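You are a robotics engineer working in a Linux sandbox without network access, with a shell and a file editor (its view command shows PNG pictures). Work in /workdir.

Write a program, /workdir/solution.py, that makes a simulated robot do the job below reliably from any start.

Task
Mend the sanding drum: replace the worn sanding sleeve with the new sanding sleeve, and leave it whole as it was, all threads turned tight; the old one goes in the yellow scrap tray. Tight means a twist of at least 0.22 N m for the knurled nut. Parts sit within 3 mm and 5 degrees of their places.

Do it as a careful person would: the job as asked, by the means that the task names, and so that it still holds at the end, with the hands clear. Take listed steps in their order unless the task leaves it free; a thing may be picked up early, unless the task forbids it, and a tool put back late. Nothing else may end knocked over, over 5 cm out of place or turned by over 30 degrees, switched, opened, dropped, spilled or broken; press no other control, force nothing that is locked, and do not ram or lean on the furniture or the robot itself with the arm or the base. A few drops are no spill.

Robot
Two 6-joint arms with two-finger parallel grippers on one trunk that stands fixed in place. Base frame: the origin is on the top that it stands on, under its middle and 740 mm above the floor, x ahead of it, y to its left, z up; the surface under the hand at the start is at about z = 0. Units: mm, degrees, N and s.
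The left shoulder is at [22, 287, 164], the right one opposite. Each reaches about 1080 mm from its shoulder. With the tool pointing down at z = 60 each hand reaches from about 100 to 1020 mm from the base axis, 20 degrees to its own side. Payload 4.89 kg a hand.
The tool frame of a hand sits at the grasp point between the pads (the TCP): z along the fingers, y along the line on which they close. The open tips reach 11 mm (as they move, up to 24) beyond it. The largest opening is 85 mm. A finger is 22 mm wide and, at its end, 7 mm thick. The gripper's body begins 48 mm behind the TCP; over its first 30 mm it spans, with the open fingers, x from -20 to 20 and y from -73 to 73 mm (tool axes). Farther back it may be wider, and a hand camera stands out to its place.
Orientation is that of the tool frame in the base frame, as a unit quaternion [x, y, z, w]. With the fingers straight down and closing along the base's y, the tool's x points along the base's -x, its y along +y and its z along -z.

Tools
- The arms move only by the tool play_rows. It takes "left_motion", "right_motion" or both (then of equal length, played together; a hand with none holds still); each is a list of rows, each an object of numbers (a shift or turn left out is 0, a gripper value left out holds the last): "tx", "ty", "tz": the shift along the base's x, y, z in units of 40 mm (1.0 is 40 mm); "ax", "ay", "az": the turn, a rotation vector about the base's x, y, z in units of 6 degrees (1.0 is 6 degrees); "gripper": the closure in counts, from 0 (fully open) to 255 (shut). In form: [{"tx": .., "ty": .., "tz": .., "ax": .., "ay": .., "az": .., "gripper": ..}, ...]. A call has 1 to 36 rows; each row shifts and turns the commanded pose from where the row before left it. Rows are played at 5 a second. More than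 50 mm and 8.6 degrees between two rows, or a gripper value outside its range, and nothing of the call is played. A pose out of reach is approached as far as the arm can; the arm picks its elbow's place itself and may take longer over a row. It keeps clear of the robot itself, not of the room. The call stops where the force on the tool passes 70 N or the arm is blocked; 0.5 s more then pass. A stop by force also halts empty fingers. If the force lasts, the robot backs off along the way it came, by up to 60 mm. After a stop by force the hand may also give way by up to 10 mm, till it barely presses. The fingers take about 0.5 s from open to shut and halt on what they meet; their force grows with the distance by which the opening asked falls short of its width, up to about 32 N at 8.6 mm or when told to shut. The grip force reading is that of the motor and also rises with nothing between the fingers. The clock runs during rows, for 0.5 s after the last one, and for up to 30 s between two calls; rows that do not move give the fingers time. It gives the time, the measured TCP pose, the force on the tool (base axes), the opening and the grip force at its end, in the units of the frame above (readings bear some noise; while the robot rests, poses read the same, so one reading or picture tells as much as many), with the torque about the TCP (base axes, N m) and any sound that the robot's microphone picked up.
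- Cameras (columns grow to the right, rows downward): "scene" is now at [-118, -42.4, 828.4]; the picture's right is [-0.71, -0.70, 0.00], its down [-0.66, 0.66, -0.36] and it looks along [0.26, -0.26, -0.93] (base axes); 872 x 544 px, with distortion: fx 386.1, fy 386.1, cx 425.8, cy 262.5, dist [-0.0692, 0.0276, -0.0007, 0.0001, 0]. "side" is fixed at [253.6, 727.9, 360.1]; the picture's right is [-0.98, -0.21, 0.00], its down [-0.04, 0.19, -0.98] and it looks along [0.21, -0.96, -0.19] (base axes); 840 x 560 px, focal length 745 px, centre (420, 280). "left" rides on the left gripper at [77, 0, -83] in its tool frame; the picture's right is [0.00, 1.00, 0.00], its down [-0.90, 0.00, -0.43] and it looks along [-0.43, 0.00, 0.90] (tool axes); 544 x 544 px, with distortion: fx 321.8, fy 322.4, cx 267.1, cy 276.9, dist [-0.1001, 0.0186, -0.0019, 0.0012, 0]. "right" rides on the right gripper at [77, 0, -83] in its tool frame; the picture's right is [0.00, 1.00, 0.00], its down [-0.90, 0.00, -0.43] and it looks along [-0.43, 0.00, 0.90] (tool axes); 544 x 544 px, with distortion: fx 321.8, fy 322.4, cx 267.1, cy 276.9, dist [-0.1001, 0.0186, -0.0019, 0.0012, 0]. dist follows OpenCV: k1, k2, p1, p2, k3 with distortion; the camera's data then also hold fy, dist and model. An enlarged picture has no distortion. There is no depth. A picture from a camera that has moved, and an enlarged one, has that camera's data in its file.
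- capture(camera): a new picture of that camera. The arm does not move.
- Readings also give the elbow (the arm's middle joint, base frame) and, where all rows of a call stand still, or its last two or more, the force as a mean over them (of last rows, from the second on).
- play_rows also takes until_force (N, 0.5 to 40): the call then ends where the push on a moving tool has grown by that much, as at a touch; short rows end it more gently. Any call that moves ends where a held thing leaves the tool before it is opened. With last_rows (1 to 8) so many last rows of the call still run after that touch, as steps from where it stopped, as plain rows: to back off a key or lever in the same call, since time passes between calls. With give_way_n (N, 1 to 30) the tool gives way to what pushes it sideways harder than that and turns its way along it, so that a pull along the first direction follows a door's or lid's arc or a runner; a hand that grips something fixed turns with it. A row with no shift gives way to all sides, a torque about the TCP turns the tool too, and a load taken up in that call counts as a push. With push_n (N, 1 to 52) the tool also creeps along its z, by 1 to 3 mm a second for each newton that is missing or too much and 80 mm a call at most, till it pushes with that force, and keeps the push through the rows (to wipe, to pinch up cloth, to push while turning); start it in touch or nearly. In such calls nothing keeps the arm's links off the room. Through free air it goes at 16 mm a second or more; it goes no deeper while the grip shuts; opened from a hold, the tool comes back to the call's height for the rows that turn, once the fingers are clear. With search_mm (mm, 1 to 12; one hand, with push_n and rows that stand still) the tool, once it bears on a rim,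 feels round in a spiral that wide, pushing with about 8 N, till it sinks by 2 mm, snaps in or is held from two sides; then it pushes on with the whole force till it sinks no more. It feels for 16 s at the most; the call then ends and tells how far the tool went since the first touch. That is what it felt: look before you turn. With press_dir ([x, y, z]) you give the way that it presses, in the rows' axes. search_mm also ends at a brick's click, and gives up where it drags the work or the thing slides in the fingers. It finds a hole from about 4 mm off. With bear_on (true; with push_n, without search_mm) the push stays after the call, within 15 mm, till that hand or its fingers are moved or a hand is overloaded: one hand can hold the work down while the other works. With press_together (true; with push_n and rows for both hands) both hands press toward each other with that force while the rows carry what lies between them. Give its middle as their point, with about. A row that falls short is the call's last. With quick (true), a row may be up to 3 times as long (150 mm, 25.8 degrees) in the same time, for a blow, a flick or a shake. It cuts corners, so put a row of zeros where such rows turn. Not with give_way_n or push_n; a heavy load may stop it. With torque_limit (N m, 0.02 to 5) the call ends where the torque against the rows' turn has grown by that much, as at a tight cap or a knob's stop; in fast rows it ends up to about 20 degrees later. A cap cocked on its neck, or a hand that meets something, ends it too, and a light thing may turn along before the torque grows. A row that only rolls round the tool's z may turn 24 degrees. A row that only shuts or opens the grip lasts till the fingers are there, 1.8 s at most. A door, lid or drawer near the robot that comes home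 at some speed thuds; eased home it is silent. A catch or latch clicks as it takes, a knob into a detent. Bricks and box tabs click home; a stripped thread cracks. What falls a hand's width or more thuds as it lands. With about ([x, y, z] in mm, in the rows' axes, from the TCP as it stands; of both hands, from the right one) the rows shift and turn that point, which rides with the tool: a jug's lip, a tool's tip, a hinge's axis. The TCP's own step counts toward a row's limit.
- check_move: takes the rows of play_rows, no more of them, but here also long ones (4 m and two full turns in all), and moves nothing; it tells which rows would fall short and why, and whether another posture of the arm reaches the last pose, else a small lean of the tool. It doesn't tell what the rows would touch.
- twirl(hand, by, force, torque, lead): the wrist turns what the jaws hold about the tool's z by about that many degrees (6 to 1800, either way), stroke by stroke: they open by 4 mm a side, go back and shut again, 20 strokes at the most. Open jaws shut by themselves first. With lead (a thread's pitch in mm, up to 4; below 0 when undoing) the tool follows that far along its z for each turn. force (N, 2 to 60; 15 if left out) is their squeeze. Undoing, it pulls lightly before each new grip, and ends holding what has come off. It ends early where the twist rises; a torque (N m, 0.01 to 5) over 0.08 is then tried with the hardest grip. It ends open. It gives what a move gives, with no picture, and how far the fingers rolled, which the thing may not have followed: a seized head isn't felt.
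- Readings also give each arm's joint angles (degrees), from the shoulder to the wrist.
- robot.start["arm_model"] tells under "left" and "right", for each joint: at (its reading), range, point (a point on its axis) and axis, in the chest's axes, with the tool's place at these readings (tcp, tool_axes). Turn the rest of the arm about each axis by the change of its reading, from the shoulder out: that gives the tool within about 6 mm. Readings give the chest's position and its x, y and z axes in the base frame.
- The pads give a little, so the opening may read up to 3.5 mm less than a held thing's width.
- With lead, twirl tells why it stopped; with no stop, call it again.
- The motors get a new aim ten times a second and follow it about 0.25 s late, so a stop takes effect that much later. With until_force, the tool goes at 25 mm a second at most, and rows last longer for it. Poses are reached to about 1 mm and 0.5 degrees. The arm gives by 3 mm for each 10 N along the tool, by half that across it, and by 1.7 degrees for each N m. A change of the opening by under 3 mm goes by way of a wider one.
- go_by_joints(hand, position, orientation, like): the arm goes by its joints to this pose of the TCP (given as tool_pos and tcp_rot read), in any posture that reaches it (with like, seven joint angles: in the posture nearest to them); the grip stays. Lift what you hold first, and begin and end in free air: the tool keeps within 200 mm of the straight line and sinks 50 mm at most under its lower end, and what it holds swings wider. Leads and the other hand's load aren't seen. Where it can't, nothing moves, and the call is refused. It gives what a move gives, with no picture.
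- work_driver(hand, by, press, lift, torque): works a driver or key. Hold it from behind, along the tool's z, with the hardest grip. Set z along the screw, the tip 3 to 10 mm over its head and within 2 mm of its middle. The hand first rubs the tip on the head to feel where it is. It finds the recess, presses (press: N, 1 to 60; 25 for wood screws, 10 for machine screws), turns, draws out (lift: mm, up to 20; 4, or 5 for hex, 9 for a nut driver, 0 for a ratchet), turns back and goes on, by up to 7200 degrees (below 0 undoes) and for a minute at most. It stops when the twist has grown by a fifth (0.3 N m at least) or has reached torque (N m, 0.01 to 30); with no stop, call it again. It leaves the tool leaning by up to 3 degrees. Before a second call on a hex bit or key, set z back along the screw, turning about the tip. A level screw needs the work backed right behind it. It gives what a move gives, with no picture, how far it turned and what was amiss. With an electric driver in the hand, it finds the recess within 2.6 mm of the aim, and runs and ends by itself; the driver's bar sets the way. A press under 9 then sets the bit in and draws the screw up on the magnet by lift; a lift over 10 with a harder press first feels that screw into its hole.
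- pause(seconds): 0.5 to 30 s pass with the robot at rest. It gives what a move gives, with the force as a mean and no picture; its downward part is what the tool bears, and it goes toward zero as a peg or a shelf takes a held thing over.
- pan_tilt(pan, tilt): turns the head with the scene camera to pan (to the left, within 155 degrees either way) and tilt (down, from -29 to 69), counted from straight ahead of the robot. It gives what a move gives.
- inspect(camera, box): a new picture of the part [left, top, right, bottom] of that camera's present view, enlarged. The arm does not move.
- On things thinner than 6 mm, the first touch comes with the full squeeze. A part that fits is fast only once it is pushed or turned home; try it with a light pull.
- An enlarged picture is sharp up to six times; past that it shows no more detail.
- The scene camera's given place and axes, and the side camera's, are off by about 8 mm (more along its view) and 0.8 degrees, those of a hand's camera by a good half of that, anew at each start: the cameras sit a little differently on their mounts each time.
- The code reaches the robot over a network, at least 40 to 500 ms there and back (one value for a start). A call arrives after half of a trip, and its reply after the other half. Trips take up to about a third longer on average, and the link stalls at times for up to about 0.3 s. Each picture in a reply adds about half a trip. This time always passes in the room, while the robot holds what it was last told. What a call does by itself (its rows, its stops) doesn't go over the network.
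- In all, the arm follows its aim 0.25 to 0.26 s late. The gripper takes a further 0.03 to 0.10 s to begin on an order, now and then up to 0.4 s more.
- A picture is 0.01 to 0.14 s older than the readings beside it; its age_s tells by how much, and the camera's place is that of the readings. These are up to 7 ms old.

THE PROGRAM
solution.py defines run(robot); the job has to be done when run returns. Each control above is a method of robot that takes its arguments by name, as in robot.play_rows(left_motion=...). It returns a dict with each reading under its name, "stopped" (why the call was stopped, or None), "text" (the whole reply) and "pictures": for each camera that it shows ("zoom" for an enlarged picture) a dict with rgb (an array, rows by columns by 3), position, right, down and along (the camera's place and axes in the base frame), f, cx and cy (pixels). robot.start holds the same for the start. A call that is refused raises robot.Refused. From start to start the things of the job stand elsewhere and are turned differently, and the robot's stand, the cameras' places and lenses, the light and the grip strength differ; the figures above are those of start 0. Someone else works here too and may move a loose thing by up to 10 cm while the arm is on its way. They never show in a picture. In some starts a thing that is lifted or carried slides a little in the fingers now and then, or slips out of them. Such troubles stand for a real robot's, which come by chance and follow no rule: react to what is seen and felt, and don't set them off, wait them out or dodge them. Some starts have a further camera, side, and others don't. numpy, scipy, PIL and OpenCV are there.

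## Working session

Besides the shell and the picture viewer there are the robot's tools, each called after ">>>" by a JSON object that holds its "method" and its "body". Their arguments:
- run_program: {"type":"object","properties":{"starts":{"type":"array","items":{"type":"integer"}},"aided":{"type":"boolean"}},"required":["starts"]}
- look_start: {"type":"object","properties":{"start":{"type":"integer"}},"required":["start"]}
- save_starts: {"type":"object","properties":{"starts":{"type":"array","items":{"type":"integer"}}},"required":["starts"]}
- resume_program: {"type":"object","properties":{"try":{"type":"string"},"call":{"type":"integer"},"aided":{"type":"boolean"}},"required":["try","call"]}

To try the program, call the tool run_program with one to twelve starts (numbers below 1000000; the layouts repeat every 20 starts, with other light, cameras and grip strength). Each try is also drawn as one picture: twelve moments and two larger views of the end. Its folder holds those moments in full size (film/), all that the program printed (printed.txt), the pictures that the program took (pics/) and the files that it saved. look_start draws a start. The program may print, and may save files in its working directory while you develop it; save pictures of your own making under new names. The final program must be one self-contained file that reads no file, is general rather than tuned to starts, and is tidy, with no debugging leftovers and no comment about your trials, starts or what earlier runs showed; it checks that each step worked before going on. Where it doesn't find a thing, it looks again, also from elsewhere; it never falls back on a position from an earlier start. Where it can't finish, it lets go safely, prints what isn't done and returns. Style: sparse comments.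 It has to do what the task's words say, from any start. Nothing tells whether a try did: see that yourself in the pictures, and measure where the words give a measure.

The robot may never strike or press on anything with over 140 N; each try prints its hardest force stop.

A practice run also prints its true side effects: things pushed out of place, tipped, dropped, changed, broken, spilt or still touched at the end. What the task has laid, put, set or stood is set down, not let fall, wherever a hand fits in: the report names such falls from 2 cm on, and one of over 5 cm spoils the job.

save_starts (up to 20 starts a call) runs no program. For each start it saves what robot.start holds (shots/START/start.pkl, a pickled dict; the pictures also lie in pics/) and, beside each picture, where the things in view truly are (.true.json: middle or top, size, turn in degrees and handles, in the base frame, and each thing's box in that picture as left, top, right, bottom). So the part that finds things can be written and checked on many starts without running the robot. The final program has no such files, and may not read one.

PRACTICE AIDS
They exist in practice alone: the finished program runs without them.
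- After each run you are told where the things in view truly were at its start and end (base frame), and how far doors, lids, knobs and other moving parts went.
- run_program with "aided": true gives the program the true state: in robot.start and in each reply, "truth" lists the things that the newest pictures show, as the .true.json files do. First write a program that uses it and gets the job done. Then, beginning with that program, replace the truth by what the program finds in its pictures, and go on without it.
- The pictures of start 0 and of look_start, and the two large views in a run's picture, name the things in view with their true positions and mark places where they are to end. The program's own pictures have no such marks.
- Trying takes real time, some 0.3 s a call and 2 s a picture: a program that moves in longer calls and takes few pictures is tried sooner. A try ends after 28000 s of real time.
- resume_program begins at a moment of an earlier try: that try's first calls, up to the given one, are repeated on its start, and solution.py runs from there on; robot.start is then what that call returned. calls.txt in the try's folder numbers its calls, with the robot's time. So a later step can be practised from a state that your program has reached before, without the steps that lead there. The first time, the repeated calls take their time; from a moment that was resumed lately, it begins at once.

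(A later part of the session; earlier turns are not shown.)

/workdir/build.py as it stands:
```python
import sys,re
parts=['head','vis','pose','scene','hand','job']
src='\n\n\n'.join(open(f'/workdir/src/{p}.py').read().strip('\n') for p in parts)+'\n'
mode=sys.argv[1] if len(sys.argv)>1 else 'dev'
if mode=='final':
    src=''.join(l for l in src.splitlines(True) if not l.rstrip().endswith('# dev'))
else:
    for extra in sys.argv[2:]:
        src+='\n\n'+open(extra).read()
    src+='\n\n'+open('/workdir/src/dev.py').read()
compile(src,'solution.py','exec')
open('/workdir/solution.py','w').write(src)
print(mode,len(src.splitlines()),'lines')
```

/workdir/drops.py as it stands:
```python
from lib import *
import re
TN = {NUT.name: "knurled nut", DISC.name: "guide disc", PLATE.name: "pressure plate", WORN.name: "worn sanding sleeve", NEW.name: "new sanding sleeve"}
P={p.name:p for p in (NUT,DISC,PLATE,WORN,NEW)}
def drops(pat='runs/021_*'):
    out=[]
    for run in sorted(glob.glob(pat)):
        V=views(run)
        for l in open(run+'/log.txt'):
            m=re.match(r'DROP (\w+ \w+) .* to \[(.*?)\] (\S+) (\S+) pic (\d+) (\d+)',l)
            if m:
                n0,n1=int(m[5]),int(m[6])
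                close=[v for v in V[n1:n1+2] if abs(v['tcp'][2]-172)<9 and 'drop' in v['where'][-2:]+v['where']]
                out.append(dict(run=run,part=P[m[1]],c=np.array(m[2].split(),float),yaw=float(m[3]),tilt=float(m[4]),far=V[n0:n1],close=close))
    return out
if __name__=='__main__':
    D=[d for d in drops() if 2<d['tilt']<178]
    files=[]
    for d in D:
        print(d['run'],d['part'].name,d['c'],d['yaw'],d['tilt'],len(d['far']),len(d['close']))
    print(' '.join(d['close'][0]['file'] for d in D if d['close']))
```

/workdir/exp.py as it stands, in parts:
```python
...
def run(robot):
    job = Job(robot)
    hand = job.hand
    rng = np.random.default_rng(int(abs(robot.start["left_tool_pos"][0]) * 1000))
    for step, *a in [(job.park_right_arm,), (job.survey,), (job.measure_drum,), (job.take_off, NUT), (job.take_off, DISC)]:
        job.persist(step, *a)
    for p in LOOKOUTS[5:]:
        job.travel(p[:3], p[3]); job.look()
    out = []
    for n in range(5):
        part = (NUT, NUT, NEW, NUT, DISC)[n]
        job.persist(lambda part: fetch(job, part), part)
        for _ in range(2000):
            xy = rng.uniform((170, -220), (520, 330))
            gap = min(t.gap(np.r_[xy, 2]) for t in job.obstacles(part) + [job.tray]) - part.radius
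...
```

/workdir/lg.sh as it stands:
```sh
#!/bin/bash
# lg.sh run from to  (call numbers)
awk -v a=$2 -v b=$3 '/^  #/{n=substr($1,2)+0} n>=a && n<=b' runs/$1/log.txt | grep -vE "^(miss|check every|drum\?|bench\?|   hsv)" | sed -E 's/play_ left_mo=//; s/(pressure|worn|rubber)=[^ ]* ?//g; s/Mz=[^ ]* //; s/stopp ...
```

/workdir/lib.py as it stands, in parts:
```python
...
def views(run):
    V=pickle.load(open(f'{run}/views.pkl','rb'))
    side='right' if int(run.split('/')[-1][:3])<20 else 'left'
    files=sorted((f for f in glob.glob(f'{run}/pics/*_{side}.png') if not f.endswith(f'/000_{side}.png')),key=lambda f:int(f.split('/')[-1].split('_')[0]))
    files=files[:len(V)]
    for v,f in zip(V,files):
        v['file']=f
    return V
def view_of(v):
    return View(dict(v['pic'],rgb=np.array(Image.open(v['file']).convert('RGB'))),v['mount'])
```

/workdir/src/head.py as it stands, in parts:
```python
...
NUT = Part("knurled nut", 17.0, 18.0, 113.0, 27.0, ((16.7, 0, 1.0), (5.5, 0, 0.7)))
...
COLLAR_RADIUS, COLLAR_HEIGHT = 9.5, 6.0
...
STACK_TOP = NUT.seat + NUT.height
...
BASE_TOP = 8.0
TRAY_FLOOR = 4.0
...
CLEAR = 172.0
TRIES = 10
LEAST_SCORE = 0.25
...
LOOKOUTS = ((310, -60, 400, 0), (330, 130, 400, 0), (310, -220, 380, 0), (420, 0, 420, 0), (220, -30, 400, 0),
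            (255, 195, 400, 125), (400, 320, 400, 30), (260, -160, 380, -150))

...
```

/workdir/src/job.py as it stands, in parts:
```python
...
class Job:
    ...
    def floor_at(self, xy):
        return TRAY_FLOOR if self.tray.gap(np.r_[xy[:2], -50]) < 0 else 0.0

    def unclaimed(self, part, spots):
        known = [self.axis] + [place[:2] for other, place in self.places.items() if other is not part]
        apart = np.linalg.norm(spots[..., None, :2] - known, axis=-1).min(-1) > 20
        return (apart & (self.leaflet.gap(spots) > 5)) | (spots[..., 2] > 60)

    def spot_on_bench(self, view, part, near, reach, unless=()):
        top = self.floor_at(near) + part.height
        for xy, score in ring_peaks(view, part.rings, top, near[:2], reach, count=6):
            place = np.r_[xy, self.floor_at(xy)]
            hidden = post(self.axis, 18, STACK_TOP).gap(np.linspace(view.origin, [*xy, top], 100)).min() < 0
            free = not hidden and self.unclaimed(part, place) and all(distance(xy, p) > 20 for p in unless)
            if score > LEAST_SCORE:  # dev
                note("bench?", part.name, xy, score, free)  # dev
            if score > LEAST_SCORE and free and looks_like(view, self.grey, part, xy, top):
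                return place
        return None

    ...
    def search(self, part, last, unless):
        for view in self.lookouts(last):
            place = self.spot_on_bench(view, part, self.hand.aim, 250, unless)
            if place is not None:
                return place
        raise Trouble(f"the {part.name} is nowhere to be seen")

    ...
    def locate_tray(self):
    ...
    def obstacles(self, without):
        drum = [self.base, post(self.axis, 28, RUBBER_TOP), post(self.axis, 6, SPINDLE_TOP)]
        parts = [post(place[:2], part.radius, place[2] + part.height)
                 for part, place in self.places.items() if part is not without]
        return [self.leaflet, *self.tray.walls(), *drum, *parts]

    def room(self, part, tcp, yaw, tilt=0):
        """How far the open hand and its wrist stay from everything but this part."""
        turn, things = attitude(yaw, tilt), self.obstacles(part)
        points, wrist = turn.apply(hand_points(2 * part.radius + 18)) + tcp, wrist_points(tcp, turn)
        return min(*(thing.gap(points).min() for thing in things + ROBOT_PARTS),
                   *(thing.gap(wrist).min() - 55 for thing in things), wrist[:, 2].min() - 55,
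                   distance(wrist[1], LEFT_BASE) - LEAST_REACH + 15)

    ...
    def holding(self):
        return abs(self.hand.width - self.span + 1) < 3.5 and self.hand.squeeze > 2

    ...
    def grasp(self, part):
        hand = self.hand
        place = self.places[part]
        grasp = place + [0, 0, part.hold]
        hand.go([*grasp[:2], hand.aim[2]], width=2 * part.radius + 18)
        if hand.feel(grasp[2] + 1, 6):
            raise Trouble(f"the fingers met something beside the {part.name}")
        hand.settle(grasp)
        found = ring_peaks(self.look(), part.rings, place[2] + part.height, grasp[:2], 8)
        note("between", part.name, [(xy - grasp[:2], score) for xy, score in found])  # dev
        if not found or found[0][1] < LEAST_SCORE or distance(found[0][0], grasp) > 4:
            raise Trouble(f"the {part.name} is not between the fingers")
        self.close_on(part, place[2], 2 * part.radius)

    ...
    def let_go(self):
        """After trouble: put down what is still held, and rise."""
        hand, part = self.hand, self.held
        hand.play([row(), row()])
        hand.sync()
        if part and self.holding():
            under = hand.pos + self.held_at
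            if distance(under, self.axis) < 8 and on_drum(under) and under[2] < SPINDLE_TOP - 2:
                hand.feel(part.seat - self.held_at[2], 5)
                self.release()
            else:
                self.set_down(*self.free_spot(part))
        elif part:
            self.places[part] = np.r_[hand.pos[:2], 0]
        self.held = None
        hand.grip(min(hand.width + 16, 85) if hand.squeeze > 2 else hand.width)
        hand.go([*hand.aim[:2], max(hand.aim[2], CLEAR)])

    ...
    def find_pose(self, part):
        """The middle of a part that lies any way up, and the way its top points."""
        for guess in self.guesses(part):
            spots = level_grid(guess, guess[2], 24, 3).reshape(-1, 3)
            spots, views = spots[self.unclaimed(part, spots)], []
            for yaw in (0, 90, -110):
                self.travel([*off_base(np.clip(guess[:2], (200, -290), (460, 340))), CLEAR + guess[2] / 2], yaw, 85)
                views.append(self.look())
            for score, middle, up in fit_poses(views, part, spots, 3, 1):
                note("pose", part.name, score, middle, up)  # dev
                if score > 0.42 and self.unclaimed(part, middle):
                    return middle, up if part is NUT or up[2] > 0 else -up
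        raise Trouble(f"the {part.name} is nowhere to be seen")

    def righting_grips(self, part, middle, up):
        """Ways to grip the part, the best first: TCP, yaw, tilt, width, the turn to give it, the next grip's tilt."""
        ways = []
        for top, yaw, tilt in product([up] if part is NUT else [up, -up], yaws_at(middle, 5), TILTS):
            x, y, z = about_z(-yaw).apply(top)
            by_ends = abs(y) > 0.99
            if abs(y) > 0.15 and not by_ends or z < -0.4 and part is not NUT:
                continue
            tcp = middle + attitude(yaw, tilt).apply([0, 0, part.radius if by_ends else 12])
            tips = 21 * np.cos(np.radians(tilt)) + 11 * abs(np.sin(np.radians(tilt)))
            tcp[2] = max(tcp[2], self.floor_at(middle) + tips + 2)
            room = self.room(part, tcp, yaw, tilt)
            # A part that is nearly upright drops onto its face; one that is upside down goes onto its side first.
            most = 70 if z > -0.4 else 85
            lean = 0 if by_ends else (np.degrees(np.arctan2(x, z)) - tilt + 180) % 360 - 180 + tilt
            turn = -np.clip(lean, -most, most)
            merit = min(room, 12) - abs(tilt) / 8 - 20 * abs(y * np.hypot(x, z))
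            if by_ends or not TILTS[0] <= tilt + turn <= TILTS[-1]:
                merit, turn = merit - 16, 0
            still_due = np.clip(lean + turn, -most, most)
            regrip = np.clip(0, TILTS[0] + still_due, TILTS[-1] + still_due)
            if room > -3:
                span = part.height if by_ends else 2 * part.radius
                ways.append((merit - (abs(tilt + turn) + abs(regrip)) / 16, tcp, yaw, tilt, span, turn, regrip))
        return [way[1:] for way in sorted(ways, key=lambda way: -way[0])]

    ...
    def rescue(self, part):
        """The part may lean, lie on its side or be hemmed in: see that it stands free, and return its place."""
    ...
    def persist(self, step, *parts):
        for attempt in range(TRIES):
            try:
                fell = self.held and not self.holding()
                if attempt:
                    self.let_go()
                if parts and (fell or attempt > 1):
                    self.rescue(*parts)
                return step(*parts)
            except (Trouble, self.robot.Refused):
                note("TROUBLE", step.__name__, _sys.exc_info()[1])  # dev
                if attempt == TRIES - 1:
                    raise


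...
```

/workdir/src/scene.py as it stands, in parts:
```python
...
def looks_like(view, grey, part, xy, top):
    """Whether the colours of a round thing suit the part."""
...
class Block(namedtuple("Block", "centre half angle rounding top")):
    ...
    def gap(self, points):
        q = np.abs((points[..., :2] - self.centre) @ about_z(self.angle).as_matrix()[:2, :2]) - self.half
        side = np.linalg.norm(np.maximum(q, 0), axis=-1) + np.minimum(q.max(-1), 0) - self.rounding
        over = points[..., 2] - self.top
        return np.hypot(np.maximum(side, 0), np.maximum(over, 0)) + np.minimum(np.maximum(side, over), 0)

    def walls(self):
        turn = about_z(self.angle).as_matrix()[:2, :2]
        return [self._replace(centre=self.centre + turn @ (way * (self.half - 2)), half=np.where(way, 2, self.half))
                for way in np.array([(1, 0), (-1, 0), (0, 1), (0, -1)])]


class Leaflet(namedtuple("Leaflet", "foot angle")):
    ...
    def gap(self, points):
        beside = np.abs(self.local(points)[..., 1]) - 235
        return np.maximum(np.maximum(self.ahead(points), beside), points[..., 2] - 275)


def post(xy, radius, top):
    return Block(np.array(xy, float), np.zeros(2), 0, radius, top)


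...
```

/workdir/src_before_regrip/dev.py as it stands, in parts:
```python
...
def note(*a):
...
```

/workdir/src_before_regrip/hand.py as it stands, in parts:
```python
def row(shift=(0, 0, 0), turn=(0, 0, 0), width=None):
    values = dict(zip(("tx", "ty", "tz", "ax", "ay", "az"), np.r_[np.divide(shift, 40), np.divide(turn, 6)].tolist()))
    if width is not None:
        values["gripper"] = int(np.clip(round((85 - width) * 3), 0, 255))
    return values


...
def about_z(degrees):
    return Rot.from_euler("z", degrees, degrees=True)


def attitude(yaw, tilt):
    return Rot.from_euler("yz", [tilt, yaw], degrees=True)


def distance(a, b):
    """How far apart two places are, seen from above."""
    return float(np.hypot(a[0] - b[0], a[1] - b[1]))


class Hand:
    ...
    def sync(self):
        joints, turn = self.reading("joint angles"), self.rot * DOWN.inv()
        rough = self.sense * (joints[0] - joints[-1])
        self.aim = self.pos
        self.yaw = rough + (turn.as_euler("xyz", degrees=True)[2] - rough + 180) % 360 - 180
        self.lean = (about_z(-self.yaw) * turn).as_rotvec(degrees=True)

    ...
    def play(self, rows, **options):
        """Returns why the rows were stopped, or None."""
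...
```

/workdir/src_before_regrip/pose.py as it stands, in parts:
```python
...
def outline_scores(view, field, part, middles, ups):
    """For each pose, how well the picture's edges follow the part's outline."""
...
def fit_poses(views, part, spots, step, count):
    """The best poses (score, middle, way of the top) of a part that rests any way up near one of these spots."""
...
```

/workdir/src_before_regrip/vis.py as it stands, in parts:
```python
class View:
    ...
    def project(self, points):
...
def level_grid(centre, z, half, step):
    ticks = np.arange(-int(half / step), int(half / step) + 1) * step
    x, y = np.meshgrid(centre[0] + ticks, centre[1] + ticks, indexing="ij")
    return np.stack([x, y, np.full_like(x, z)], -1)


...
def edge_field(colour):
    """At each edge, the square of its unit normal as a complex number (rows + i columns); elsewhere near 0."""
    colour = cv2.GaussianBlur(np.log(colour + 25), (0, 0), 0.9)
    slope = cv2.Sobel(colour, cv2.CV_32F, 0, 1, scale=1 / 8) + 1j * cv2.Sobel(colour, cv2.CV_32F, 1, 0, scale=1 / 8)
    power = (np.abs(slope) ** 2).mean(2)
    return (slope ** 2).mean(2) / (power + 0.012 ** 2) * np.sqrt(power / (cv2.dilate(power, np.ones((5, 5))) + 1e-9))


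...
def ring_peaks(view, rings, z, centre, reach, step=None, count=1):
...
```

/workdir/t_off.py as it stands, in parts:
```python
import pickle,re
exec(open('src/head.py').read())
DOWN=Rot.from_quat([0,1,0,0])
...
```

```bash
cd /workdir; cat lib.py; cat t_flip.py | head -50; ./lg.sh 031_start3 174 192 150 | grep -E "^(PIC|pose)" | sed -E 's/new=.*knurled/nut/'
```

```text
import pickle,time,glob,sys,json
from PIL import Image
for _f in ('head','vis','pose','scene','hand','job'): exec(open(f'/workdir/src/{_f}.py').read())
np.set_printoptions(suppress=True,precision=2,linewidth=200)
VERB=[False]
def note(*a):
    if VERB[0]: print(*[round(float(x),2) if isinstance(x,(float,np.floating)) else x for x in a])
def keep(*a): pass
def views(run):
    V=pickle.load(open(f'{run}/views.pkl','rb'))
    side='right' if int(run.split('/')[-1][:3])<20 else 'left'
    files=sorted((f for f in glob.glob(f'{run}/pics/*_{side}.png') if not f.endswith(f'/000_{side}.png')),key=lambda f:int(f.split('/')[-1].split('_')[0]))
    files=files[:len(V)]
    for v,f in zip(V,files):
        v['file']=f
    return V
def view_of(v):
    return View(dict(v['pic'],rgb=np.array(Image.open(v['file']).convert('RGB'))),v['mount'])
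from drops import *
tiles=[]
def add(run,name,cond,k=3):
    n=0
    for v in views(run):
        for t in v['truth'] or []:
            if t['name']==name and cond(t) and distance(v['tcp'],t['centre'])<30 and v['tcp'][2]<180 and n<k:
                w=view_of(v); u=w.project(np.array(t['centre'],float)).astype(int); h=70
                im=np.pad(w.rgb.astype(np.uint8),((h,h),(h,h),(0,0)))[u[1]:u[1]+2*h,u[0]:u[0]+2*h]
                im=cv2.resize(im,(250,250),interpolation=cv2.INTER_CUBIC)
                cv2.putText(im,f"{name} {t['tilt']}",(4,16),0,.55,(255,0,0),2); tiles.append(im); n+=1
add('runs/022_start74','guide disc',lambda t:t['tilt']>170,4)
add('runs/022_start65','guide disc',lambda t:t['tilt']<5 and t['centre'][2]<20,4)
add('runs/022_start62','knurled nut',lambda t:80<t['tilt']<100,3)
add('runs/022_start62','knurled nut',lambda t:5<t['tilt']<60,3)
while len(tiles)%7: tiles.append(np.zeros_like(tiles[0]))
Image.fromarray(np.vstack([np.hstack(tiles[i:i+7]) for i in range(0,len(tiles),7)])).save('v/a.png')
PIC 47 nut=[432,261,9]/130/180 yellow=[332,-208,15]/122/0
PIC 48 nut=[432,261,9]/130/180 
PIC 49 nut=[432,261,9]/130/180 
PIC 50 nut=[432,261,9]/130/180 
pose knurled nut 0.63 [431.52 261.84 7.24] [0.00 -0.01 1.00]
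PIC 51 nut=[432,261,9]/130/180 
PIC 52 nut=[432,261,9]/130/180 yellow=[332,-208,15]/122/0
```

```bash
cd /workdir; cat > t_up.py <<'E'
from lib import *
tiles=[]
def add(run,idx):
    V=views(run)
    for i in idx:
        v=V[i]; t=[t for t in v['truth'] if t['name']=='knurled nut'][0]
        w=view_of(v); u=w.project(np.array(t['centre'],float)).astype(int); h=42
        im=np.pad(w.rgb.astype(np.uint8),((h,h),(h,h),(0,0)))[u[1]:u[1]+2*h,u[0]:u[0]+2*h]
        im=cv2.resize(im,(252,252),interpolation=cv2.INTER_CUBIC)
        cv2.putText(im,f"{i} {t['tilt']}",(4,16),0,.55,(255,0,0),2); tiles.append(im)
add('runs/031_start3',[48,49,50,51])
add('runs/031_start14',[89,90,91,81])
Image.fromarray(np.vstack([np.hstack(tiles[i:i+4]) for i in range(0,len(tiles),4)])).save('v/a.png')
E
python3 t_up.py
```

```text
(no output)
```

View /workdir/v/a.png

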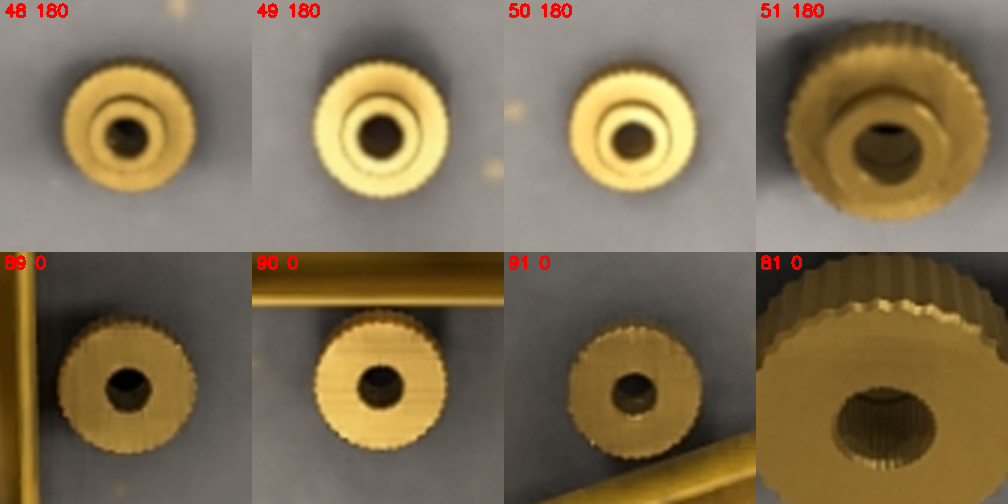

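```bash
cd /workdir; cat > t_up2.py <<'E'
from lib import *
import collections
res=collections.defaultdict(list)
for run in sorted(glob.glob('runs/02[2-8]_*')+glob.glob('runs/03[01]_*')):
    try: V=views(run)
    except Exception as e: continue
    grp=[]
    for v in V:
        if 'find_pose' not in v['where'] or 'guesses' in v['where'] or v['tcp'][2]>260: grp=[]; continue
        grp.append(v)
        if len(grp)<3: continue
        G,grp=grp,[]
        T=[t for g in G for t in g['truth'] or [] if t['name']=='knurled nut']
        if not T or distance(T[0]['centre'],G[0]['tcp'])>120 or T[0]['centre'][2]>40: continue
        t=T[0]
        if 35<t['tilt']<145: continue
        c=np.array(t['centre'],float)
        up=np.array([0,0,1.])
        sc=[ring_peaks(view_of(g),((COLLAR_RADIUS,0,1.0),),c[2]+8,c[:2],2.5) for g in G]
        sc=[s[0][1] if s else 0 for s in sc]
        res[t['tilt']>90].append((np.mean(sc),np.max(sc),run[5:],t['centre'],t['tilt']))
for k,v in res.items():
    v.sort(key=lambda r:r[0]); print(k,len(v),np.array([r[0] for r in v]).round(2)); print('  max',np.array([r[1] for r in v]).round(2))
    for r in (v[:3] if k else v[-3:]): print('   ',r)
E
python3 t_up2.py
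```

```text
True 70 [0.12 0.14 0.14 0.15 0.16 0.16 0.16 0.17 0.17 0.17 0.18 0.19 0.19 0.2  0.23 0.23 0.24 0.25 0.25 0.26 0.26 0.26 0.27 0.27 0.27 0.28 0.29 0.29 0.29 0.3  0.3  0.3  0.31 0.31 0.31 0.31 0.32 0.32 0.33
 0.33 0.33 0.33 0.33 0.33 0.34 0.34 0.34 0.34 0.34 0.34 0.34 0.35 0.35 0.36 0.36 0.43 0.44 0.44 0.44 0.45 0.46 0.46 0.47 0.48 0.48 0.49 0.5  0.5  0.51 0.54]
  max [0.36 0.41 0.41 0.44 0.47 0.48 0.49 0.5  0.5  0.52 0.55 0.58 0.58 0.45 0.42 0.45 0.47 0.48 0.48 0.54 0.56 0.51 0.52 0.49 0.53 0.44 0.56 0.46 0.46 0.46 0.46 0.49 0.52 0.48 0.52 0.47 0.5  0.49 0.52
 0.48 0.49 0.55 0.53 0.61 0.57 0.52 0.55 0.56 0.51 0.55 0.5  0.55 0.56 0.58 0.59 0.47 0.47 0.48 0.49 0.45 0.51 0.49 0.51 0.48 0.57 0.55 0.54 0.54 0.53 0.62]
    (np.float64(0.12120394905408223), np.float64(0.3636118471622467), '031_start10', [299.0, 38.0, 17.0], 180)
    (np.float64(0.13547797997792563), np.float64(0.40643393993377686), '031_start3', [473.0, -22.0, 9.0], 180)
    (np.float64(0.13572869698206583), np.float64(0.4071860909461975), '031_start10', [299.0, 38.0, 17.0], 180)
False 111 [0.   0.   0.   0.   0.   0.   0.   0.   0.   0.   0.   0.   0.   0.   0.   0.   0.   0.   0.   0.   0.   0.   0.   0.   0.   0.   0.   0.   0.   0.   0.   0.   0.   0.   0.   0.   0.   0.   0.
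 0.   0.   0.   0.   0.   0.   0.   0.   0.   0.   0.   0.   0.   0.   0.   0.   0.   0.   0.   0.   0.   0.   0.   0.   0.   0.   0.   0.   0.   0.   0.   0.   0.   0.   0.   0.   0.   0.   0.
 0.   0.   0.   0.   0.   0.   0.   0.   0.   0.   0.   0.   0.   0.   0.   0.   0.   0.   0.   0.   0.   0.   0.   0.   0.   0.   0.   0.   0.   0.   0.   0.   0.06]
  max [0.   0.   0.   0.   0.   0.   0.   0.   0.   0.   0.   0.   0.   0.   0.   0.   0.   0.   0.   0.   0.   0.   0.   0.   0.   0.   0.   0.   0.   0.   0.   0.   0.   0.   0.   0.   0.   0.   0.
 0.   0.   0.   0.   0.   0.   0.   0.   0.   0.   0.   0.   0.   0.   0.   0.   0.   0.   0.   0.   0.   0.   0.   0.   0.   0.   0.   0.   0.   0.   0.   0.   0.   0.   0.   0.   0.   0.   0.
 0.   0.   0.   0.   0.   0.   0.   0.   0.   0.   0.   0.   0.   0.   0.   0.   0.   0.   0.   0.   0.   0.   0.   0.   0.   0.   0.   0.   0.   0.   0.   0.   0.19]
    (np.float64(0.0), np.int64(0), '031_start8', [331.0, -90.0, 9.0], 0)
    (np.float64(0.0), np.int64(0), '031_start8', [191.0, -86.0, 9.0], 0)
    (np.float64(0.06412747999032338), np.float64(0.19238243997097015), '031_start8', [176.0, 135.0, 9.0], 0)
```

```bash
cd /workdir; python3 - <<'E'
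def sub(f,a,b):
    s=open(f).read(); assert s.count(a)==1,(f,a,s.count(a)); open(f,'w').write(s.replace(a,b))
H,J,S,P='src/head.py','src/job.py','src/scene.py','src/pose.py'
sub(H,'(400, 320, 400, 30), (260, -160, 380, -150))','(400, 320, 400, 30), (260, -160, 380, -150), (400, 540, 400, 60))')
sub(S,'''    def walls(self):
        turn = about_z(self.angle).as_matrix()[:2, :2]
        return [self._replace(centre=self.centre + turn @ (way * (self.half - 2)), half=np.where(way, 2, self.half))
''','''    def covers(self, place):
        return self.gap(np.r_[place[:2], -100]) < 0

    def walls(self):
        """The sides of a hollow block, made thick outward so that no finger fits behind them."""
        turn = about_z(self.angle).as_matrix()[:2, :2]
        return [self._replace(centre=self.centre + turn @ (way * (self.half + 26)), half=np.where(way, 30, self.half))
''')
sub(J,'''        return TRAY_FLOOR if self.tray.gap(np.r_[xy[:2], -50]) < 0 else 0.0
''','''        if self.base and self.base.covers(xy):
            return BASE_TOP
        return TRAY_FLOOR if self.tray.covers(xy) else 0.0

    def in_sight(self, view, point):
        return post(self.axis, 18, STACK_TOP).gap(np.linspace(view.origin, point, 100)).min() > 0
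''')
sub(J,'''            hidden = post(self.axis, 18, STACK_TOP).gap(np.linspace(view.origin, [*xy, top], 100)).min() < 0
            free = not hidden and self.unclaimed(part, place) and all(distance(xy, p) > 20 for p in unless)
''','''            free = self.unclaimed(part, place) and all(distance(xy, miss) > 20 for miss in unless)
''')
sub(J,'''            if score > LEAST_SCORE and free and looks_like(view, self.grey, part, xy, top):
                return place
''','''            clear = score > LEAST_SCORE and self.in_sight(view, [*xy, top])
            if free and clear and looks_like(view, self.grey, part, xy, top):
                return place
''')
sub(J,'''        return [self.leaflet, *self.tray.walls(), *drum, *parts]''','''        return [self.leaflet, *drum, *parts]''')
sub(J,'''        turn, things = attitude(yaw, tilt), self.obstacles(part)
''','''        turn, things = attitude(yaw, tilt), self.obstacles(part)
        things += self.tray.walls() if self.tray.covers(tcp) else [self.tray]
''')
sub(J,'''        hand.play([row(), row()])
        hand.sync()
        if part and''','''        hand.play([row(), row()])
        hand.sync()
        hand.tilt = hand.lean[1]
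        if part and''')
sub(J,'(460, 340))), CLEAR','(460, 560))), CLEAR')
sub(J,'''            for score, middle, up in fit_poses(views, part, spots, 3, 1):
''','''            clear = [view for view in views if self.in_sight(view, guess + [0, 0, part.height])]
            for score, middle, up in fit_poses(clear if len(clear) > 1 else views, part, spots, 3, 1):
''')
sub(J,'return middle, up if part is NUT or up[2] > 0 else -up','return middle, way_up(views, part, middle, up)')
sub(J,'if room > -3:','if room > -8:')
sub(J,'''        hand = self.hand
        way = next((way for''','''        hand = self.hand
        if self.tray.gap(middle) < part.radius + 40:
            self.locate_tray()
        way = next((way for''')
sub(J,'''        for attempt in range(TRIES):
            try:
                fell = self.held and not self.holding()
                if attempt:
                    self.let_go()
                if parts and (fell or attempt > 1):
                    self.rescue(*parts)
                return step(*parts)
            except (Trouble, self.robot.Refused):
                note("TROUBLE", step.__name__, _sys.exc_info()[1])  # dev
                if attempt == TRIES - 1:
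                    raise
''','''        troubles, fell = [], False
        while True:
            try:
                if troubles:
                    self.let_go()
                if parts and (fell or len(troubles) > 1):
                    self.rescue(*parts)
                return step(*parts)
            except (Trouble, self.robot.Refused) as trouble:
                note("TROUBLE", step.__name__, trouble)  # dev
                troubles.append(str(trouble))
                fell = self.held and not self.holding()
                if len(troubles) == TRIES or not fell and troubles.count(str(trouble)) == TRIES_ALIKE:
                    raise
''')
sub(H,'TRIES = 10','TRIES, TRIES_ALIKE = 12, 4')
s=open(P).read().rstrip('\n')+'''


def way_up(views, part, middle, up):
    """Only the nut has a top. Where it lies flat, the ring of its collar shows that it is upside down."""
    upward = up if up[2] > 0 else -up
    if part is not NUT:
        return upward
    if upward[2] < 0.9:
        return up
    ring, level = ((COLLAR_RADIUS, 0, 1.0),), middle[2] + NUT.height / 2
    scores = [score for view in views for _, score in ring_peaks(view, ring, level, middle[:2], 3.5)]
    note("collar", scores)  # dev
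    return -upward if max(scores, default=0) > 0.28 else upward
'''
open(P,'w').write(s)
E
grep -n "tray.gap\|walls" src/*.py; cat drops.py | head -40
```

```text
src/job.py:128:        things += self.tray.walls() if self.tray.covers(tcp) else [self.tray]
src/job.py:332:        if self.tray.gap(middle) < part.radius + 40:
src/job.py:480:        if self.tray.gap(self.places[sleeve] - [0, 0, 50]) > -sleeve.radius + 6:
src/scene.py:144:    def walls(self):
from lib import *
import re
TN = {NUT.name: "knurled nut", DISC.name: "guide disc", PLATE.name: "pressure plate", WORN.name: "worn sanding sleeve", NEW.name: "new sanding sleeve"}
P={p.name:p for p in (NUT,DISC,PLATE,WORN,NEW)}
def drops(pat='runs/021_*'):
    out=[]
    for run in sorted(glob.glob(pat)):
        V=views(run)
        for l in open(run+'/log.txt'):
            m=re.match(r'DROP (\w+ \w+) .* to \[(.*?)\] (\S+) (\S+) pic (\d+) (\d+)',l)
            if m:
                n0,n1=int(m[5]),int(m[6])
                close=[v for v in V[n1:n1+2] if abs(v['tcp'][2]-172)<9 and 'drop' in v['where'][-2:]+v['where']]
                out.append(dict(run=run,part=P[m[1]],c=np.array(m[2].split(),float),yaw=float(m[3]),tilt=float(m[4]),far=V[n0:n1],close=close))
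    return out
if __name__=='__main__':
    D=[d for d in drops() if 2<d['tilt']<178]
    files=[]
    for d in D:
        print(d['run'],d['part'].name,d['c'],d['yaw'],d['tilt'],len(d['far']),len(d['close']))
    print(' '.join(d['close'][0]['file'] for d in D if d['close']))
```

```bash
cd /workdir; sed -i 's/for p in LOOKOUTS\[5:\]:/for p in LOOKOUTS[8:]:/' exp.py; python3 build.py dev exp.py
```

```text
dev 1295 lines
```

>>> {"method": "run_program", "body": {"starts": [14,8,3,10,19,6], "aided": true}}

```text
start 14: the program ran to its end; ended at 2466 s after 914 calls; force stops 0; side effects: none; picture: runs/032_start14/film.png
truly, at the start (base frame, mm): new sanding sleeve middle [170.0, -26.0, 25.0], turned 124.0 degrees; pressure plate middle [250.0, 82.0, 97.0], turned -90.0 degrees; guide disc middle [250.0, 82.0, 107.0], turned -90.0 degrees; knurled nut middle [250.0, 82.0, 122.0], turned -90.0 degrees; worn sanding sleeve middle [250.0, 82.0, 67.0], turned -90.0 degrees; drum scrap top [270.0, -218.0, 4.0], turned -90.0 degrees; leaflet middle [492.0, 87.0, 133.0], turned -96.0 degrees; yellow scrap tray middle [270.0, -218.0, 15.0], turned -90.0 degrees
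truly, at the end (base frame, mm): new sanding sleeve middle [290.0, -74.0, 25.0], turned 21.0 degrees; pressure plate middle [250.0, 82.0, 97.0], turned -90.0 degrees; guide disc middle [318.0, 204.0, 6.0], turned 100.0 degrees; knurled nut middle [195.0, -67.0, 9.0], turned -105.0 degrees; worn sanding sleeve middle [250.0, 82.0, 67.0], turned -90.0 degrees; drum scrap top [267.0, -223.0, 4.0], turned -91.0 degrees; leaflet middle [492.0, 87.0, 133.0], turned -96.0 degrees; yellow scrap tray middle [267.0, -223.0, 15.0], turned -91.0 degrees
#322 t=1035.8 TROUBLE <lambda> the knurled nut is nowhere to be seen
#487 t=1683.8 TROUBLE <lambda> the knurled nut is nowhere to be seen
#554 t=1920.0 TROUBLE <lambda> the part slipped out of the fingers
knu[355, -135, 9]/0 ok t0 128s; knu[372, 365, 9]/180 ok t0 1738s; new[290, -74, 25]/0 ok t0 22s; knu[330, 439, 9]/180 ok t0 182s; gui[422, 349, 6]/0 ok t0 86s
t 2465.5 calls 914

start 8: the program ran to its end; ended at 2646 s after 682 calls; force stops 0; side effects: drum nut on the floor; picture: runs/032_start8/film.png
truly, at the start (base frame, mm): new sanding sleeve middle [188.0, -118.0, 25.0], turned 101.0 degrees; pressure plate middle [200.0, 32.0, 97.0], turned -90.0 degrees; guide disc middle [200.0, 32.0, 107.0], turned -90.0 degrees; knurled nut middle [200.0, 32.0, 122.0], turned -90.0 degrees; worn sanding sleeve middle [200.0, 32.0, 67.0], turned -90.0 degrees; drum scrap top [220.0, -268.0, 4.0], turned -90.0 degrees; leaflet middle [437.0, 140.0, 133.0], turned -96.0 degrees
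truly, at the end (base frame, mm): new sanding sleeve middle [188.0, -118.0, 25.0], turned 101.0 degrees; pressure plate middle [200.0, 32.0, 97.0], turned -90.0 degrees; guide disc middle [260.0, -70.0, 6.0], turned -105.0 degrees; knurled nut middle [-833.0, -92.0, -723.0], turned 12.0 degrees; worn sanding sleeve middle [200.0, 32.0, 67.0], turned -90.0 degrees; drum scrap top [220.0, -268.0, 4.0], turned -90.0 degrees; corner post middle [228.0, 697.0, 54.0], turned -90.0 degrees; post rack middle [228.0, 732.0, 10.0], turned -90.0 degrees; corner post middle [228.0, 767.0, 54.0], turned -90.0 degrees
#142 t=387.7 TROUBLE <lambda> the part slipped out of the fingers
#271 t=955.0 TROUBLE <lambda> the knurled nut is nowhere to be seen
#406 t=1522.5 TROUBLE <lambda> the knurled nut is nowhere to be seen
#547 t=2123.2 TROUBLE <lambda> the knurled nut is nowhere to be seen
#682 t=2645.8 TROUBLE <lambda> the knurled nut is nowhere to be seen
knu[301, 262, 9]/180 FAIL the knurled nut is nowhere to be seen
t 2645.8 calls 682

start 3: the program ran to its end; ended at 947 s after 397 calls; force stops 0; side effects: drum plate is still touched; picture: runs/032_start3/film.png
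truly, at the start (base frame, mm): new sanding sleeve middle [418.0, -66.0, 25.0], turned 157.0 degrees; pressure plate middle [350.0, 32.0, 97.0], turned -90.0 degrees; guide disc middle [350.0, 32.0, 107.0], turned -90.0 degrees; knurled nut middle [350.0, 32.0, 122.0], turned -90.0 degrees; worn sanding sleeve middle [350.0, 32.0, 67.0], turned -90.0 degrees; drum scrap top [332.0, -208.0, 4.0], turned 122.0 degrees; leaflet middle [591.0, 79.0, 133.0], turned -92.0 degrees; yellow scrap tray middle [332.0, -208.0, 15.0], turned 122.0 degrees
truly, at the end (base frame, mm): new sanding sleeve middle [201.0, 79.0, 25.0], turned 21.0 degrees; pressure plate middle [350.0, 32.0, 97.0], turned -87.0 degrees; guide disc middle [230.0, -50.0, 6.0], turned -85.0 degrees; knurled nut middle [476.0, 4.0, 9.0], turned 132.0 degrees; worn sanding sleeve middle [350.0, 32.0, 67.0], turned -90.0 degrees; drum scrap top [328.0, -209.0, 4.0], turned 120.0 degrees; leaflet middle [592.0, 79.0, 133.0], turned -92.0 degrees; yellow scrap tray middle [328.0, -209.0, 15.0], turned 120.0 degrees
#341 t=786.4 TROUBLE <lambda> the part slipped out of the fingers
#355 t=821.5 TROUBLE <lambda> the fingers met something beside the knurled nut
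#369 t=863.6 TROUBLE <lambda> the fingers met something beside the knurled nut
#383 t=905.4 TROUBLE <lambda> the fingers met something beside the knurled nut
#397 t=946.8 TROUBLE <lambda> the fingers met something beside the knurled nut
knu[419, -203, 9]/180 ok t0 200s; knu[521, 404, 9]/180 ok t0 173s; new[201, 79, 25]/0 ok t0 23s; knu[471, -16, 9]/180 FAIL the fingers met something beside the knurled nut
t 946.8 calls 397

start 10: the program ran to its end; ended at 741 s after 360 calls; force stops 0; side effects: none; picture: runs/032_start10/film.png
truly, at the start (base frame, mm): new sanding sleeve middle [290.0, -48.0, 25.0], turned 66.0 degrees; pressure plate middle [300.0, 82.0, 97.0], turned -90.0 degrees; guide disc middle [300.0, 82.0, 107.0], turned -90.0 degrees; knurled nut middle [300.0, 82.0, 122.0], turned -90.0 degrees; worn sanding sleeve middle [300.0, 82.0, 67.0], turned -90.0 degrees; drum scrap top [320.0, -218.0, 4.0], turned -90.0 degrees; leaflet middle [503.0, 177.0, 133.0], turned -89.0 degrees; yellow scrap tray middle [320.0, -218.0, 15.0], turned -90.0 degrees
truly, at the end (base frame, mm): rubber drum middle [300.0, 82.0, 67.0], turned -90.0 degrees; new sanding sleeve middle [204.0, -165.0, 25.0], turned 65.0 degrees; pressure plate middle [300.0, 82.0, 97.0], turned -90.0 degrees; guide disc middle [346.0, -2.0, 6.0], turned -15.0 degrees; knurled nut middle [257.0, -57.0, 9.0], turned -50.0 degrees; worn sanding sleeve middle [300.0, 82.0, 67.0], turned -90.0 degrees; drum scrap top [320.0, -218.0, 4.0], turned -90.0 degrees; yellow scrap tray middle [320.0, -218.0, 15.0], turned -90.0 degrees; leaflet middle [503.0, 177.0, 133.0], turned -89.0 degrees
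knu[291, 34, 17]/180 ok t0 180s; knu[376, -5, 9]/0 ok t0 69s; new[204, -165, 25]/0 ok t0 24s; knu[337, 14, 14]/163 ok t0 133s; gui[346, -2, 6]/0 ok t0 18s
t 740.4 calls 360

start 19: the program ran to its end; ended at 1572 s after 523 calls; force stops 0; side effects: none; picture: runs/032_start19/film.png
truly, at the start (base frame, mm): new sanding sleeve middle [443.0, -18.0, 25.0], turned -105.0 degrees; pressure plate middle [350.0, 32.0, 97.0], turned -90.0 degrees; guide disc middle [350.0, 32.0, 107.0], turned -90.0 degrees; knurled nut middle [350.0, 32.0, 122.0], turned -90.0 degrees; worn sanding sleeve middle [350.0, 32.0, 67.0], turned -90.0 degrees; drum scrap top [328.0, -193.0, 4.0], turned -112.0 degrees; leaflet middle [605.0, 13.0, 133.0], turned -93.0 degrees
truly, at the end (base frame, mm): new sanding sleeve middle [402.0, 171.0, 25.0], turned -64.0 degrees; pressure plate middle [350.0, 32.0, 97.0], turned -90.0 degrees; guide disc middle [463.0, 111.0, 6.0], turned 17.0 degrees; knurled nut middle [436.0, -67.0, 9.0], turned -162.0 degrees; worn sanding sleeve middle [350.0, 32.0, 67.0], turned -90.0 degrees; drum scrap top [328.0, -193.0, 4.0], turned -112.0 degrees; leaflet middle [605.0, 13.0, 133.0], turned -93.0 degrees; yellow scrap tray middle [328.0, -193.0, 15.0], turned -112.0 degrees
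#197 t=664.7 TROUBLE <lambda> the part slipped out of the fingers
#302 t=1130.6 TROUBLE <lambda> the part slipped out of the fingers
#379 t=1275.4 TROUBLE <lambda> the part slipped out of the fingers
knu[553, 499, 9]/180 ok t0 956s; knu[503, 299, 9]/0 ok t0 24s; new[248, 205, 27]/90 ok t0 156s; knu[436, -67, 9]/0 ok t0 21s; gui[482, 56, 6]/0 ok t0 86s
t 1572.0 calls 523

start 6: the program ran to its end; ended at 1154 s after 586 calls; force stops 0; side effects: none; picture: runs/032_start6/film.png
truly, at the start (base frame, mm): new sanding sleeve middle [306.0, -83.0, 25.0], turned -76.0 degrees; pressure plate middle [300.0, 82.0, 97.0], turned -90.0 degrees; guide disc middle [300.0, 82.0, 107.0], turned -90.0 degrees; knurled nut middle [300.0, 82.0, 122.0], turned -90.0 degrees; worn sanding sleeve middle [300.0, 82.0, 67.0], turned -90.0 degrees; drum scrap top [320.0, -218.0, 4.0], turned -90.0 degrees; leaflet middle [492.0, 117.0, 133.0], turned -90.0 degrees; yellow scrap tray middle [320.0, -218.0, 15.0], turned -90.0 degrees
truly, at the end (base frame, mm): new sanding sleeve middle [148.0, 70.0, 25.0], turned 124.0 degrees; pressure plate middle [300.0, 82.0, 97.0], turned -90.0 degrees; guide disc middle [310.0, -101.0, 6.0], turned -58.0 degrees; knurled nut middle [195.0, -129.0, 9.0], turned -147.0 degrees; worn sanding sleeve middle [300.0, 82.0, 67.0], turned -90.0 degrees; drum scrap top [320.0, -218.0, 4.0], turned -90.0 degrees; yellow scrap tray middle [320.0, -218.0, 15.0], turned -90.0 degrees; leaflet middle [493.0, 118.0, 133.0], turned -90.0 degrees
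knu[250, 396, 9]/180 ok t0 184s; knu[298, -44, 9]/180 ok t0 127s; new[248, 215, 27]/90 ok t0 64s; knu[454, -147, 9]/180 ok t0 386s; gui[365, -103, 6]/0 ok t0 65s
t 1154.0 calls 586
```

```bash
cd /workdir; cat > t_slips.py <<'E'
import glob,re,numpy as np
for f in sorted(glob.glob('runs/0[0-9][0-9]_start*/log.txt')):
    if int(f[5:8])<11: continue
    L=open(f).read().split('\n'); prev=None; carries=0; out=[]
    for i,l in enumerate(L):
        if l.startswith('  #') and ' w=' in l:
            w=float(re.search(r' w=(\S+)',l)[1]); ff=float(re.search(r' ff=(\S+)',l)[1])
            p=np.array(re.search(r' p=(\S+ \S+ \S+)',l)[1].split(),float)
            if prev and prev[1]<3 and ff>4 and w>10: carries+=1
            if 'left the tool' in l:
                name='knurled' if prev[0]<40 else None
                nxt=next((m for m in L[i:] if m.startswith('PIC') and '=' in m),'')
                last=next((m for m in L[i::-1] if m.startswith('PIC') and '=' in m),'')
                T=lambda s:{m[0]:(np.array(eval(m[1])),m[2]) for m in re.findall(r'(\w+)=(\[[^\]]*\])/\S+/(\S+)',s)}
                A,B=T(last),T(nxt)
                mv=[k for k in B if k in A and np.linalg.norm(A[k][0]-B[k][0])>12 and k!='yellow']
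                k=name or (mv[0] if mv else '?')
                d=f"{np.linalg.norm(B[k][0][:2]-p[:2]):.0f}/t{B[k][1]}" if k in B else '-'
                out.append(f"{k[:3]} c{carries} ff{prev[1]:.0f} z{p[2]:.0f} w{w:.0f} d{d}")
            prev=(w,ff)
    if out: print(f[5:-8],carries,'|',' | '.join(out))
E
python3 t_slips.py
```

```text
016_start28 4 | knu c1 ff33 z172 w0 d68/t30
016_start29 11 | ? c3 ff39 z166 w0 d- | knu c9 ff38 z172 w0 d38/t0
021_start53 6 | ? c2 ff39 z168 w0 d-
022_start60 2 | new c2 ff11 z96 w50 d67/t0
023_start64 16 | ? c12 ff33 z146 w0 d-
023_start71 11 | knu c1 ff28 z45 w0 d2/t0
024_start84 11 | ? c2 ff34 z161 w0 d- | gui c3 ff34 z149 w0 d40/t0
025_start13 6 | ? c6 ff0 z89 w52 d-
026_start6 6 | ? c6 ff9 z144 w55 d-
027_start6 6 | ? c6 ff18 z180 w48 d-
028_start77 9 | knu c8 ff39 z172 w0 d0/t0
028_start98 9 | knu c1 ff28 z166 w0 d1/t0
030_start1 20 | knu c10 ff42 z133 w0 d53/t90
030_start14 11 | knu c1 ff37 z88 w0 d73/t180 | knu c4 ff38 z114 w0 d122/t90 | knu c5 ff38 z174 w0 d60/t0 | knu c6 ff37 z57 w0 d92/t180
030_start9 20 | new c5 ff8 z108 w52 d1/t0
031_start14 14 | knu c7 ff37 z163 w0 d34/t148 | knu c11 ff37 z164 w0 d76/t0
031_start19 6 | knu c3 ff40 z174 w0 d123/t180 | knu c5 ff39 z172 w0 d50/t0
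031_start3 13 | knu c3 ff42 z172 w0 d8/t0 | knu c6 ff42 z173 w0 d22/t180 | knu c9 ff42 z192 w0 d61/t180 | knu c10 ff41 z172 w0 d474/t90 | knu c12 ff43 z172 w0 d28/t0
032_start14 15 | knu c5 ff38 z174 w0 d65/t180 | knu c7 ff37 z171 w0 d33/t180 | new c10 ff7 z190 w52 d1/t0
032_start19 12 | knu c3 ff40 z106 w0 d226/t180 | knu c4 ff40 z172 w0 d32/t90 | knu c5 ff40 z154 w0 d25/t0 | new c8 ff8 z180 w51 d50/t90
032_start3 11 | knu c11 ff41 z165 w0 d23/t0
032_start8 5 | knu c3 ff43 z174 w0 d75/t180 | knu c5 ff43 z82 w0 d1123/t90
```

```bash
cd /workdir; ./lg.sh 032_start3 341 370 170 | grep -E "^(pose|way|TROUBLE|collar|tray)|stop |leant"; echo; ./lg.sh 032_start14 130 330 170 | grep -E "^(pose|way|TROUBLE|collar|tray|DROP|wide)|stop " | cut -c1-120 | head -24; grep -E "^PIC" runs/032_start14/log.txt | sed -n '60p;100p' | cut -c1-200
```

```text
  #341 36 t=786.4 p=466.1 -17.3 164.9 e=-0.2 -24.9 10.2 F=0.1 0.0 0.4 w=0.0 ff=34.6 stop 8 the held thing left the tool
TROUBLE <lambda> the part slipped out of the fingers
pose knurled nut 0.73 [476.03 3.84 9.27] [-0.00 0.05 1.00]
collar []
way [[470.12 4.88 25.69] -190 30 34.00 -0.68 0.00] 1.93
  #355 17 until_f=6 t=821.5 p=470.6 5.2 35.9 e=0.1 29.6 169.9 F=1.1 -0.5 0.3 w=52.5 ff=0.1 stop 15 the force on the tool changed by as much as was asked
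TROUBLE <lambda> the fingers met something beside the knurled nut
pose knurled nut 0.72 [476.05 4.31 9.07] [-0.01 0.01 1.00]
collar []
way [[470.14 5.35 25.69] -190 30 34.00 -0.81 0.00] 1.84
  #369 17 until_f=6 t=863.6 p=470.2 5.2 38.9 e=-0.3 30.2 169.8 F=-1.0 0.8 0.6 w=52.4 ff=0.1 stop 14 the force on the tool changed by as much as was asked
TROUBLE <lambda> the fingers met something beside the knurled nut

pose knurled nut 0.72 [303.52 -78.74 7.63] [-0.02 0.02 1.00]
collar []
  #150 36 t=342.8 p=325.0 320.7 173.8 e=-0.1 25.7 74.9 F=0.1 -1.5 -0.1 w=0.0 ff=31.7 stop 36 the held thing left the too
DROP knurled nut [[372.00 365.00 9.00] 180]
pose knurled nut 0.20 [358.33 350.36 17.08] [0.62 0.70 0.35]
wide [[0.58 [369.38 362.08 7.87] [0.01 0.05 1.00]] [0.57 [369.22 362.00 8.53] [0.01 0.03 1.00]] [0.31 [323.40 173.57 16.
pose knurled nut 0.61 [371.75 365.14 9.00] [0.00 -0.01 -1.00]
collar [0.46 0.46 0.49]
way [[370.87 370.13 25.68] -80 -25 34.00 85.00 -25.00] 22.49
  #183 18 until_f=3 t=453.5 p=340.9 301.7 25.5 e=0.1 60.2 89.9 F=-0.7 0.1 0.7 w=34.0 ff=37.4 stop 17 the force on the to
pose knurled nut 0.36 [339.08 280.35 11.28] [0.04 0.16 0.99]
wide [[0.54 [338.38 285.85 15.60] [-0.00 -1.00 0.06]] [0.50 [338.24 275.14 15.94] [-0.01 -1.00 -0.04]] [0.43 [280.98 47.
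pose knurled nut 0.38 [338.62 280.40 13.96] [0.10 0.21 0.97]
pose knurled nut 0.40 [338.50 280.32 13.98] [0.09 0.16 0.98]
wide [[0.38 [282.64 44.97 15.55] [-1.00 -0.01 -0.07]] [0.37 [322.68 -245.18 25.11] [0.99 -0.02 0.17]] [0.35 [164.93 -62.
pose knurled nut 0.33 [285.62 44.80 15.50] [-1.00 -0.01 0.03]
wide [[0.50 [337.03 268.11 15.66] [-0.12 0.61 0.79]] [0.33 [166.95 -68.05 30.99] [-0.03 0.97 -0.22]] [0.30 [285.97 6.15 
pose knurled nut 0.39 [338.40 280.53 15.16] [0.09 0.14 0.99]
wide [[0.44 [238.23 -165.28 15.07] [0.00 -1.00 0.01]] [0.41 [303.95 -167.21 16.81] [0.01 1.00 -0.01]] [0.37 [168.26 -57.
pose knurled nut 0.29 [235.51 -163.74 20.28] [0.04 -1.00 -0.05]
pose knurled nut 0.32 [304.30 -165.50 15.06] [-0.11 -0.99 -0.01]
wide [[0.48 [279.97 43.82 15.90] [0.99 0.01 -0.11]] [0.42 [278.87 114.79 15.84] [0.99 0.02 -0.10]] [0.37 [229.42 32.64 1
pose knurled nut 0.33 [280.56 43.61 15.42] [1.00 -0.02 0.04]
pose knurled nut 0.28 [280.09 122.29 15.19] [1.00 -0.08 0.02]
PIC 59 new=[170,-26,25]/124/0 pressure=[250,82,97]/-90/0 guide=[322,210,6]/-90/0 knurled=[339,287,17]/180/90 worn=[250,82,67]/-90/0
PIC 99 new=[170,-26,25]/124/0 pressure=[250,82,97]/-90/0 guide=[322,210,6]/-90/0 knurled=[339,287,17]/180/90 worn=[250,82,67]/-90/0
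```

```bash
cd /workdir; cat > t_lie.py <<'E'
from lib import *
V=views('runs/032_start14')
idx=[i for i,v in enumerate(V) if v['call']>183 and v['call']<215]
print([(i,V[i]['call'],V[i]['tcp'].round().tolist(),round(V[i]['yaw'])) for i in idx])
G=[i for i in idx if 160<V[i]['tcp'][2]<185][:6]
tiles=[]
for i in G:
    v=V[i]; t=[t for t in v['truth'] if t['name']=='knurled nut'][0]
    w=view_of(v); u=w.project(np.array(t['centre'],float)).astype(int); h=42
    im=np.pad(w.rgb.astype(np.uint8),((h,h),(h,h),(0,0)))[u[1]:u[1]+2*h,u[0]:u[0]+2*h]
    tiles.append(cv2.resize(im,(200,200),interpolation=cv2.INTER_CUBIC))
Image.fromarray(np.hstack(tiles)).save('v/a.png'); print(t)
for g in (G[:3],G[3:6]):
    W=[view_of(V[i]) for i in g]; c=np.array(t['centre'],float)
    for w in W:
        f=np.pad(edge_field(w.rgb)[1:-1,1:-1],1); soft=cv2.GaussianBlur(np.dstack([f.real,f.imag]),(0,0),0.6)@[1,1j]
        M=level_grid(c,17,3,0.5).reshape(-1,3)
        print([round(outline_scores(w,soft,NUT,M,np.tile(up,(len(M),1))).max(),2) for up in ([0,-1.,0],[0,1.,0])],end=' ')
    spots=level_grid(V[g[0]]['tcp'],0,24,3).reshape(-1,3)
    print(fit_poses(W,NUT,spots,3,1))
E
python3 t_lie.py
```

```text
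[(51, 184, [341.0, 302.0, 26.0], 90), (52, 188, [341.0, 300.0, 174.0], 0), (53, 190, [341.0, 300.0, 173.0], 90), (54, 192, [341.0, 301.0, 174.0], -110), (55, 194, [342.0, 197.0, 335.0], 0), (56, 196, [341.0, 121.0, 332.0], 0), (57, 198, [338.0, 285.0, 173.0], 0), (58, 200, [339.0, 284.0, 171.0], 90), (59, 202, [338.0, 284.0, 171.0], -110), (60, 204, [338.0, 274.0, 169.0], 0), (61, 206, [338.0, 275.0, 173.0], 90), (62, 208, [339.0, 275.0, 174.0], -110), (63, 210, [312.0, -64.0, 402.0], 0), (64, 212, [311.0, 17.0, 401.0], 0), (65, 214, [284.0, 47.0, 171.0], 0)]
{'name': 'knurled nut', 'centre': [339.0, 287.0, 17.0], 'size': [34.0, 34.0, 18.0], 'yaw': 180.0, 'tilt': 90, 'foot_top_z': [-7.0, 41.0]}
[np.float64(0.55), np.float64(0.15)] [np.float64(0.52), np.float64(0.15)] [np.float64(0.43), np.float64(0.13)] [(np.float64(0.36569521337759814), array([339.08, 280.58,  10.31]), array([0.01, 0.13, 0.99]))]
[np.float64(0.61), np.float64(-0.0)] [np.float64(0.57), np.float64(0.2)] [np.float64(0.45), np.float64(0.09)] [(np.float64(0.3820193013621445), array([338.65, 280.35,  14.29]), array([0.08, 0.2 , 0.98]))]
```

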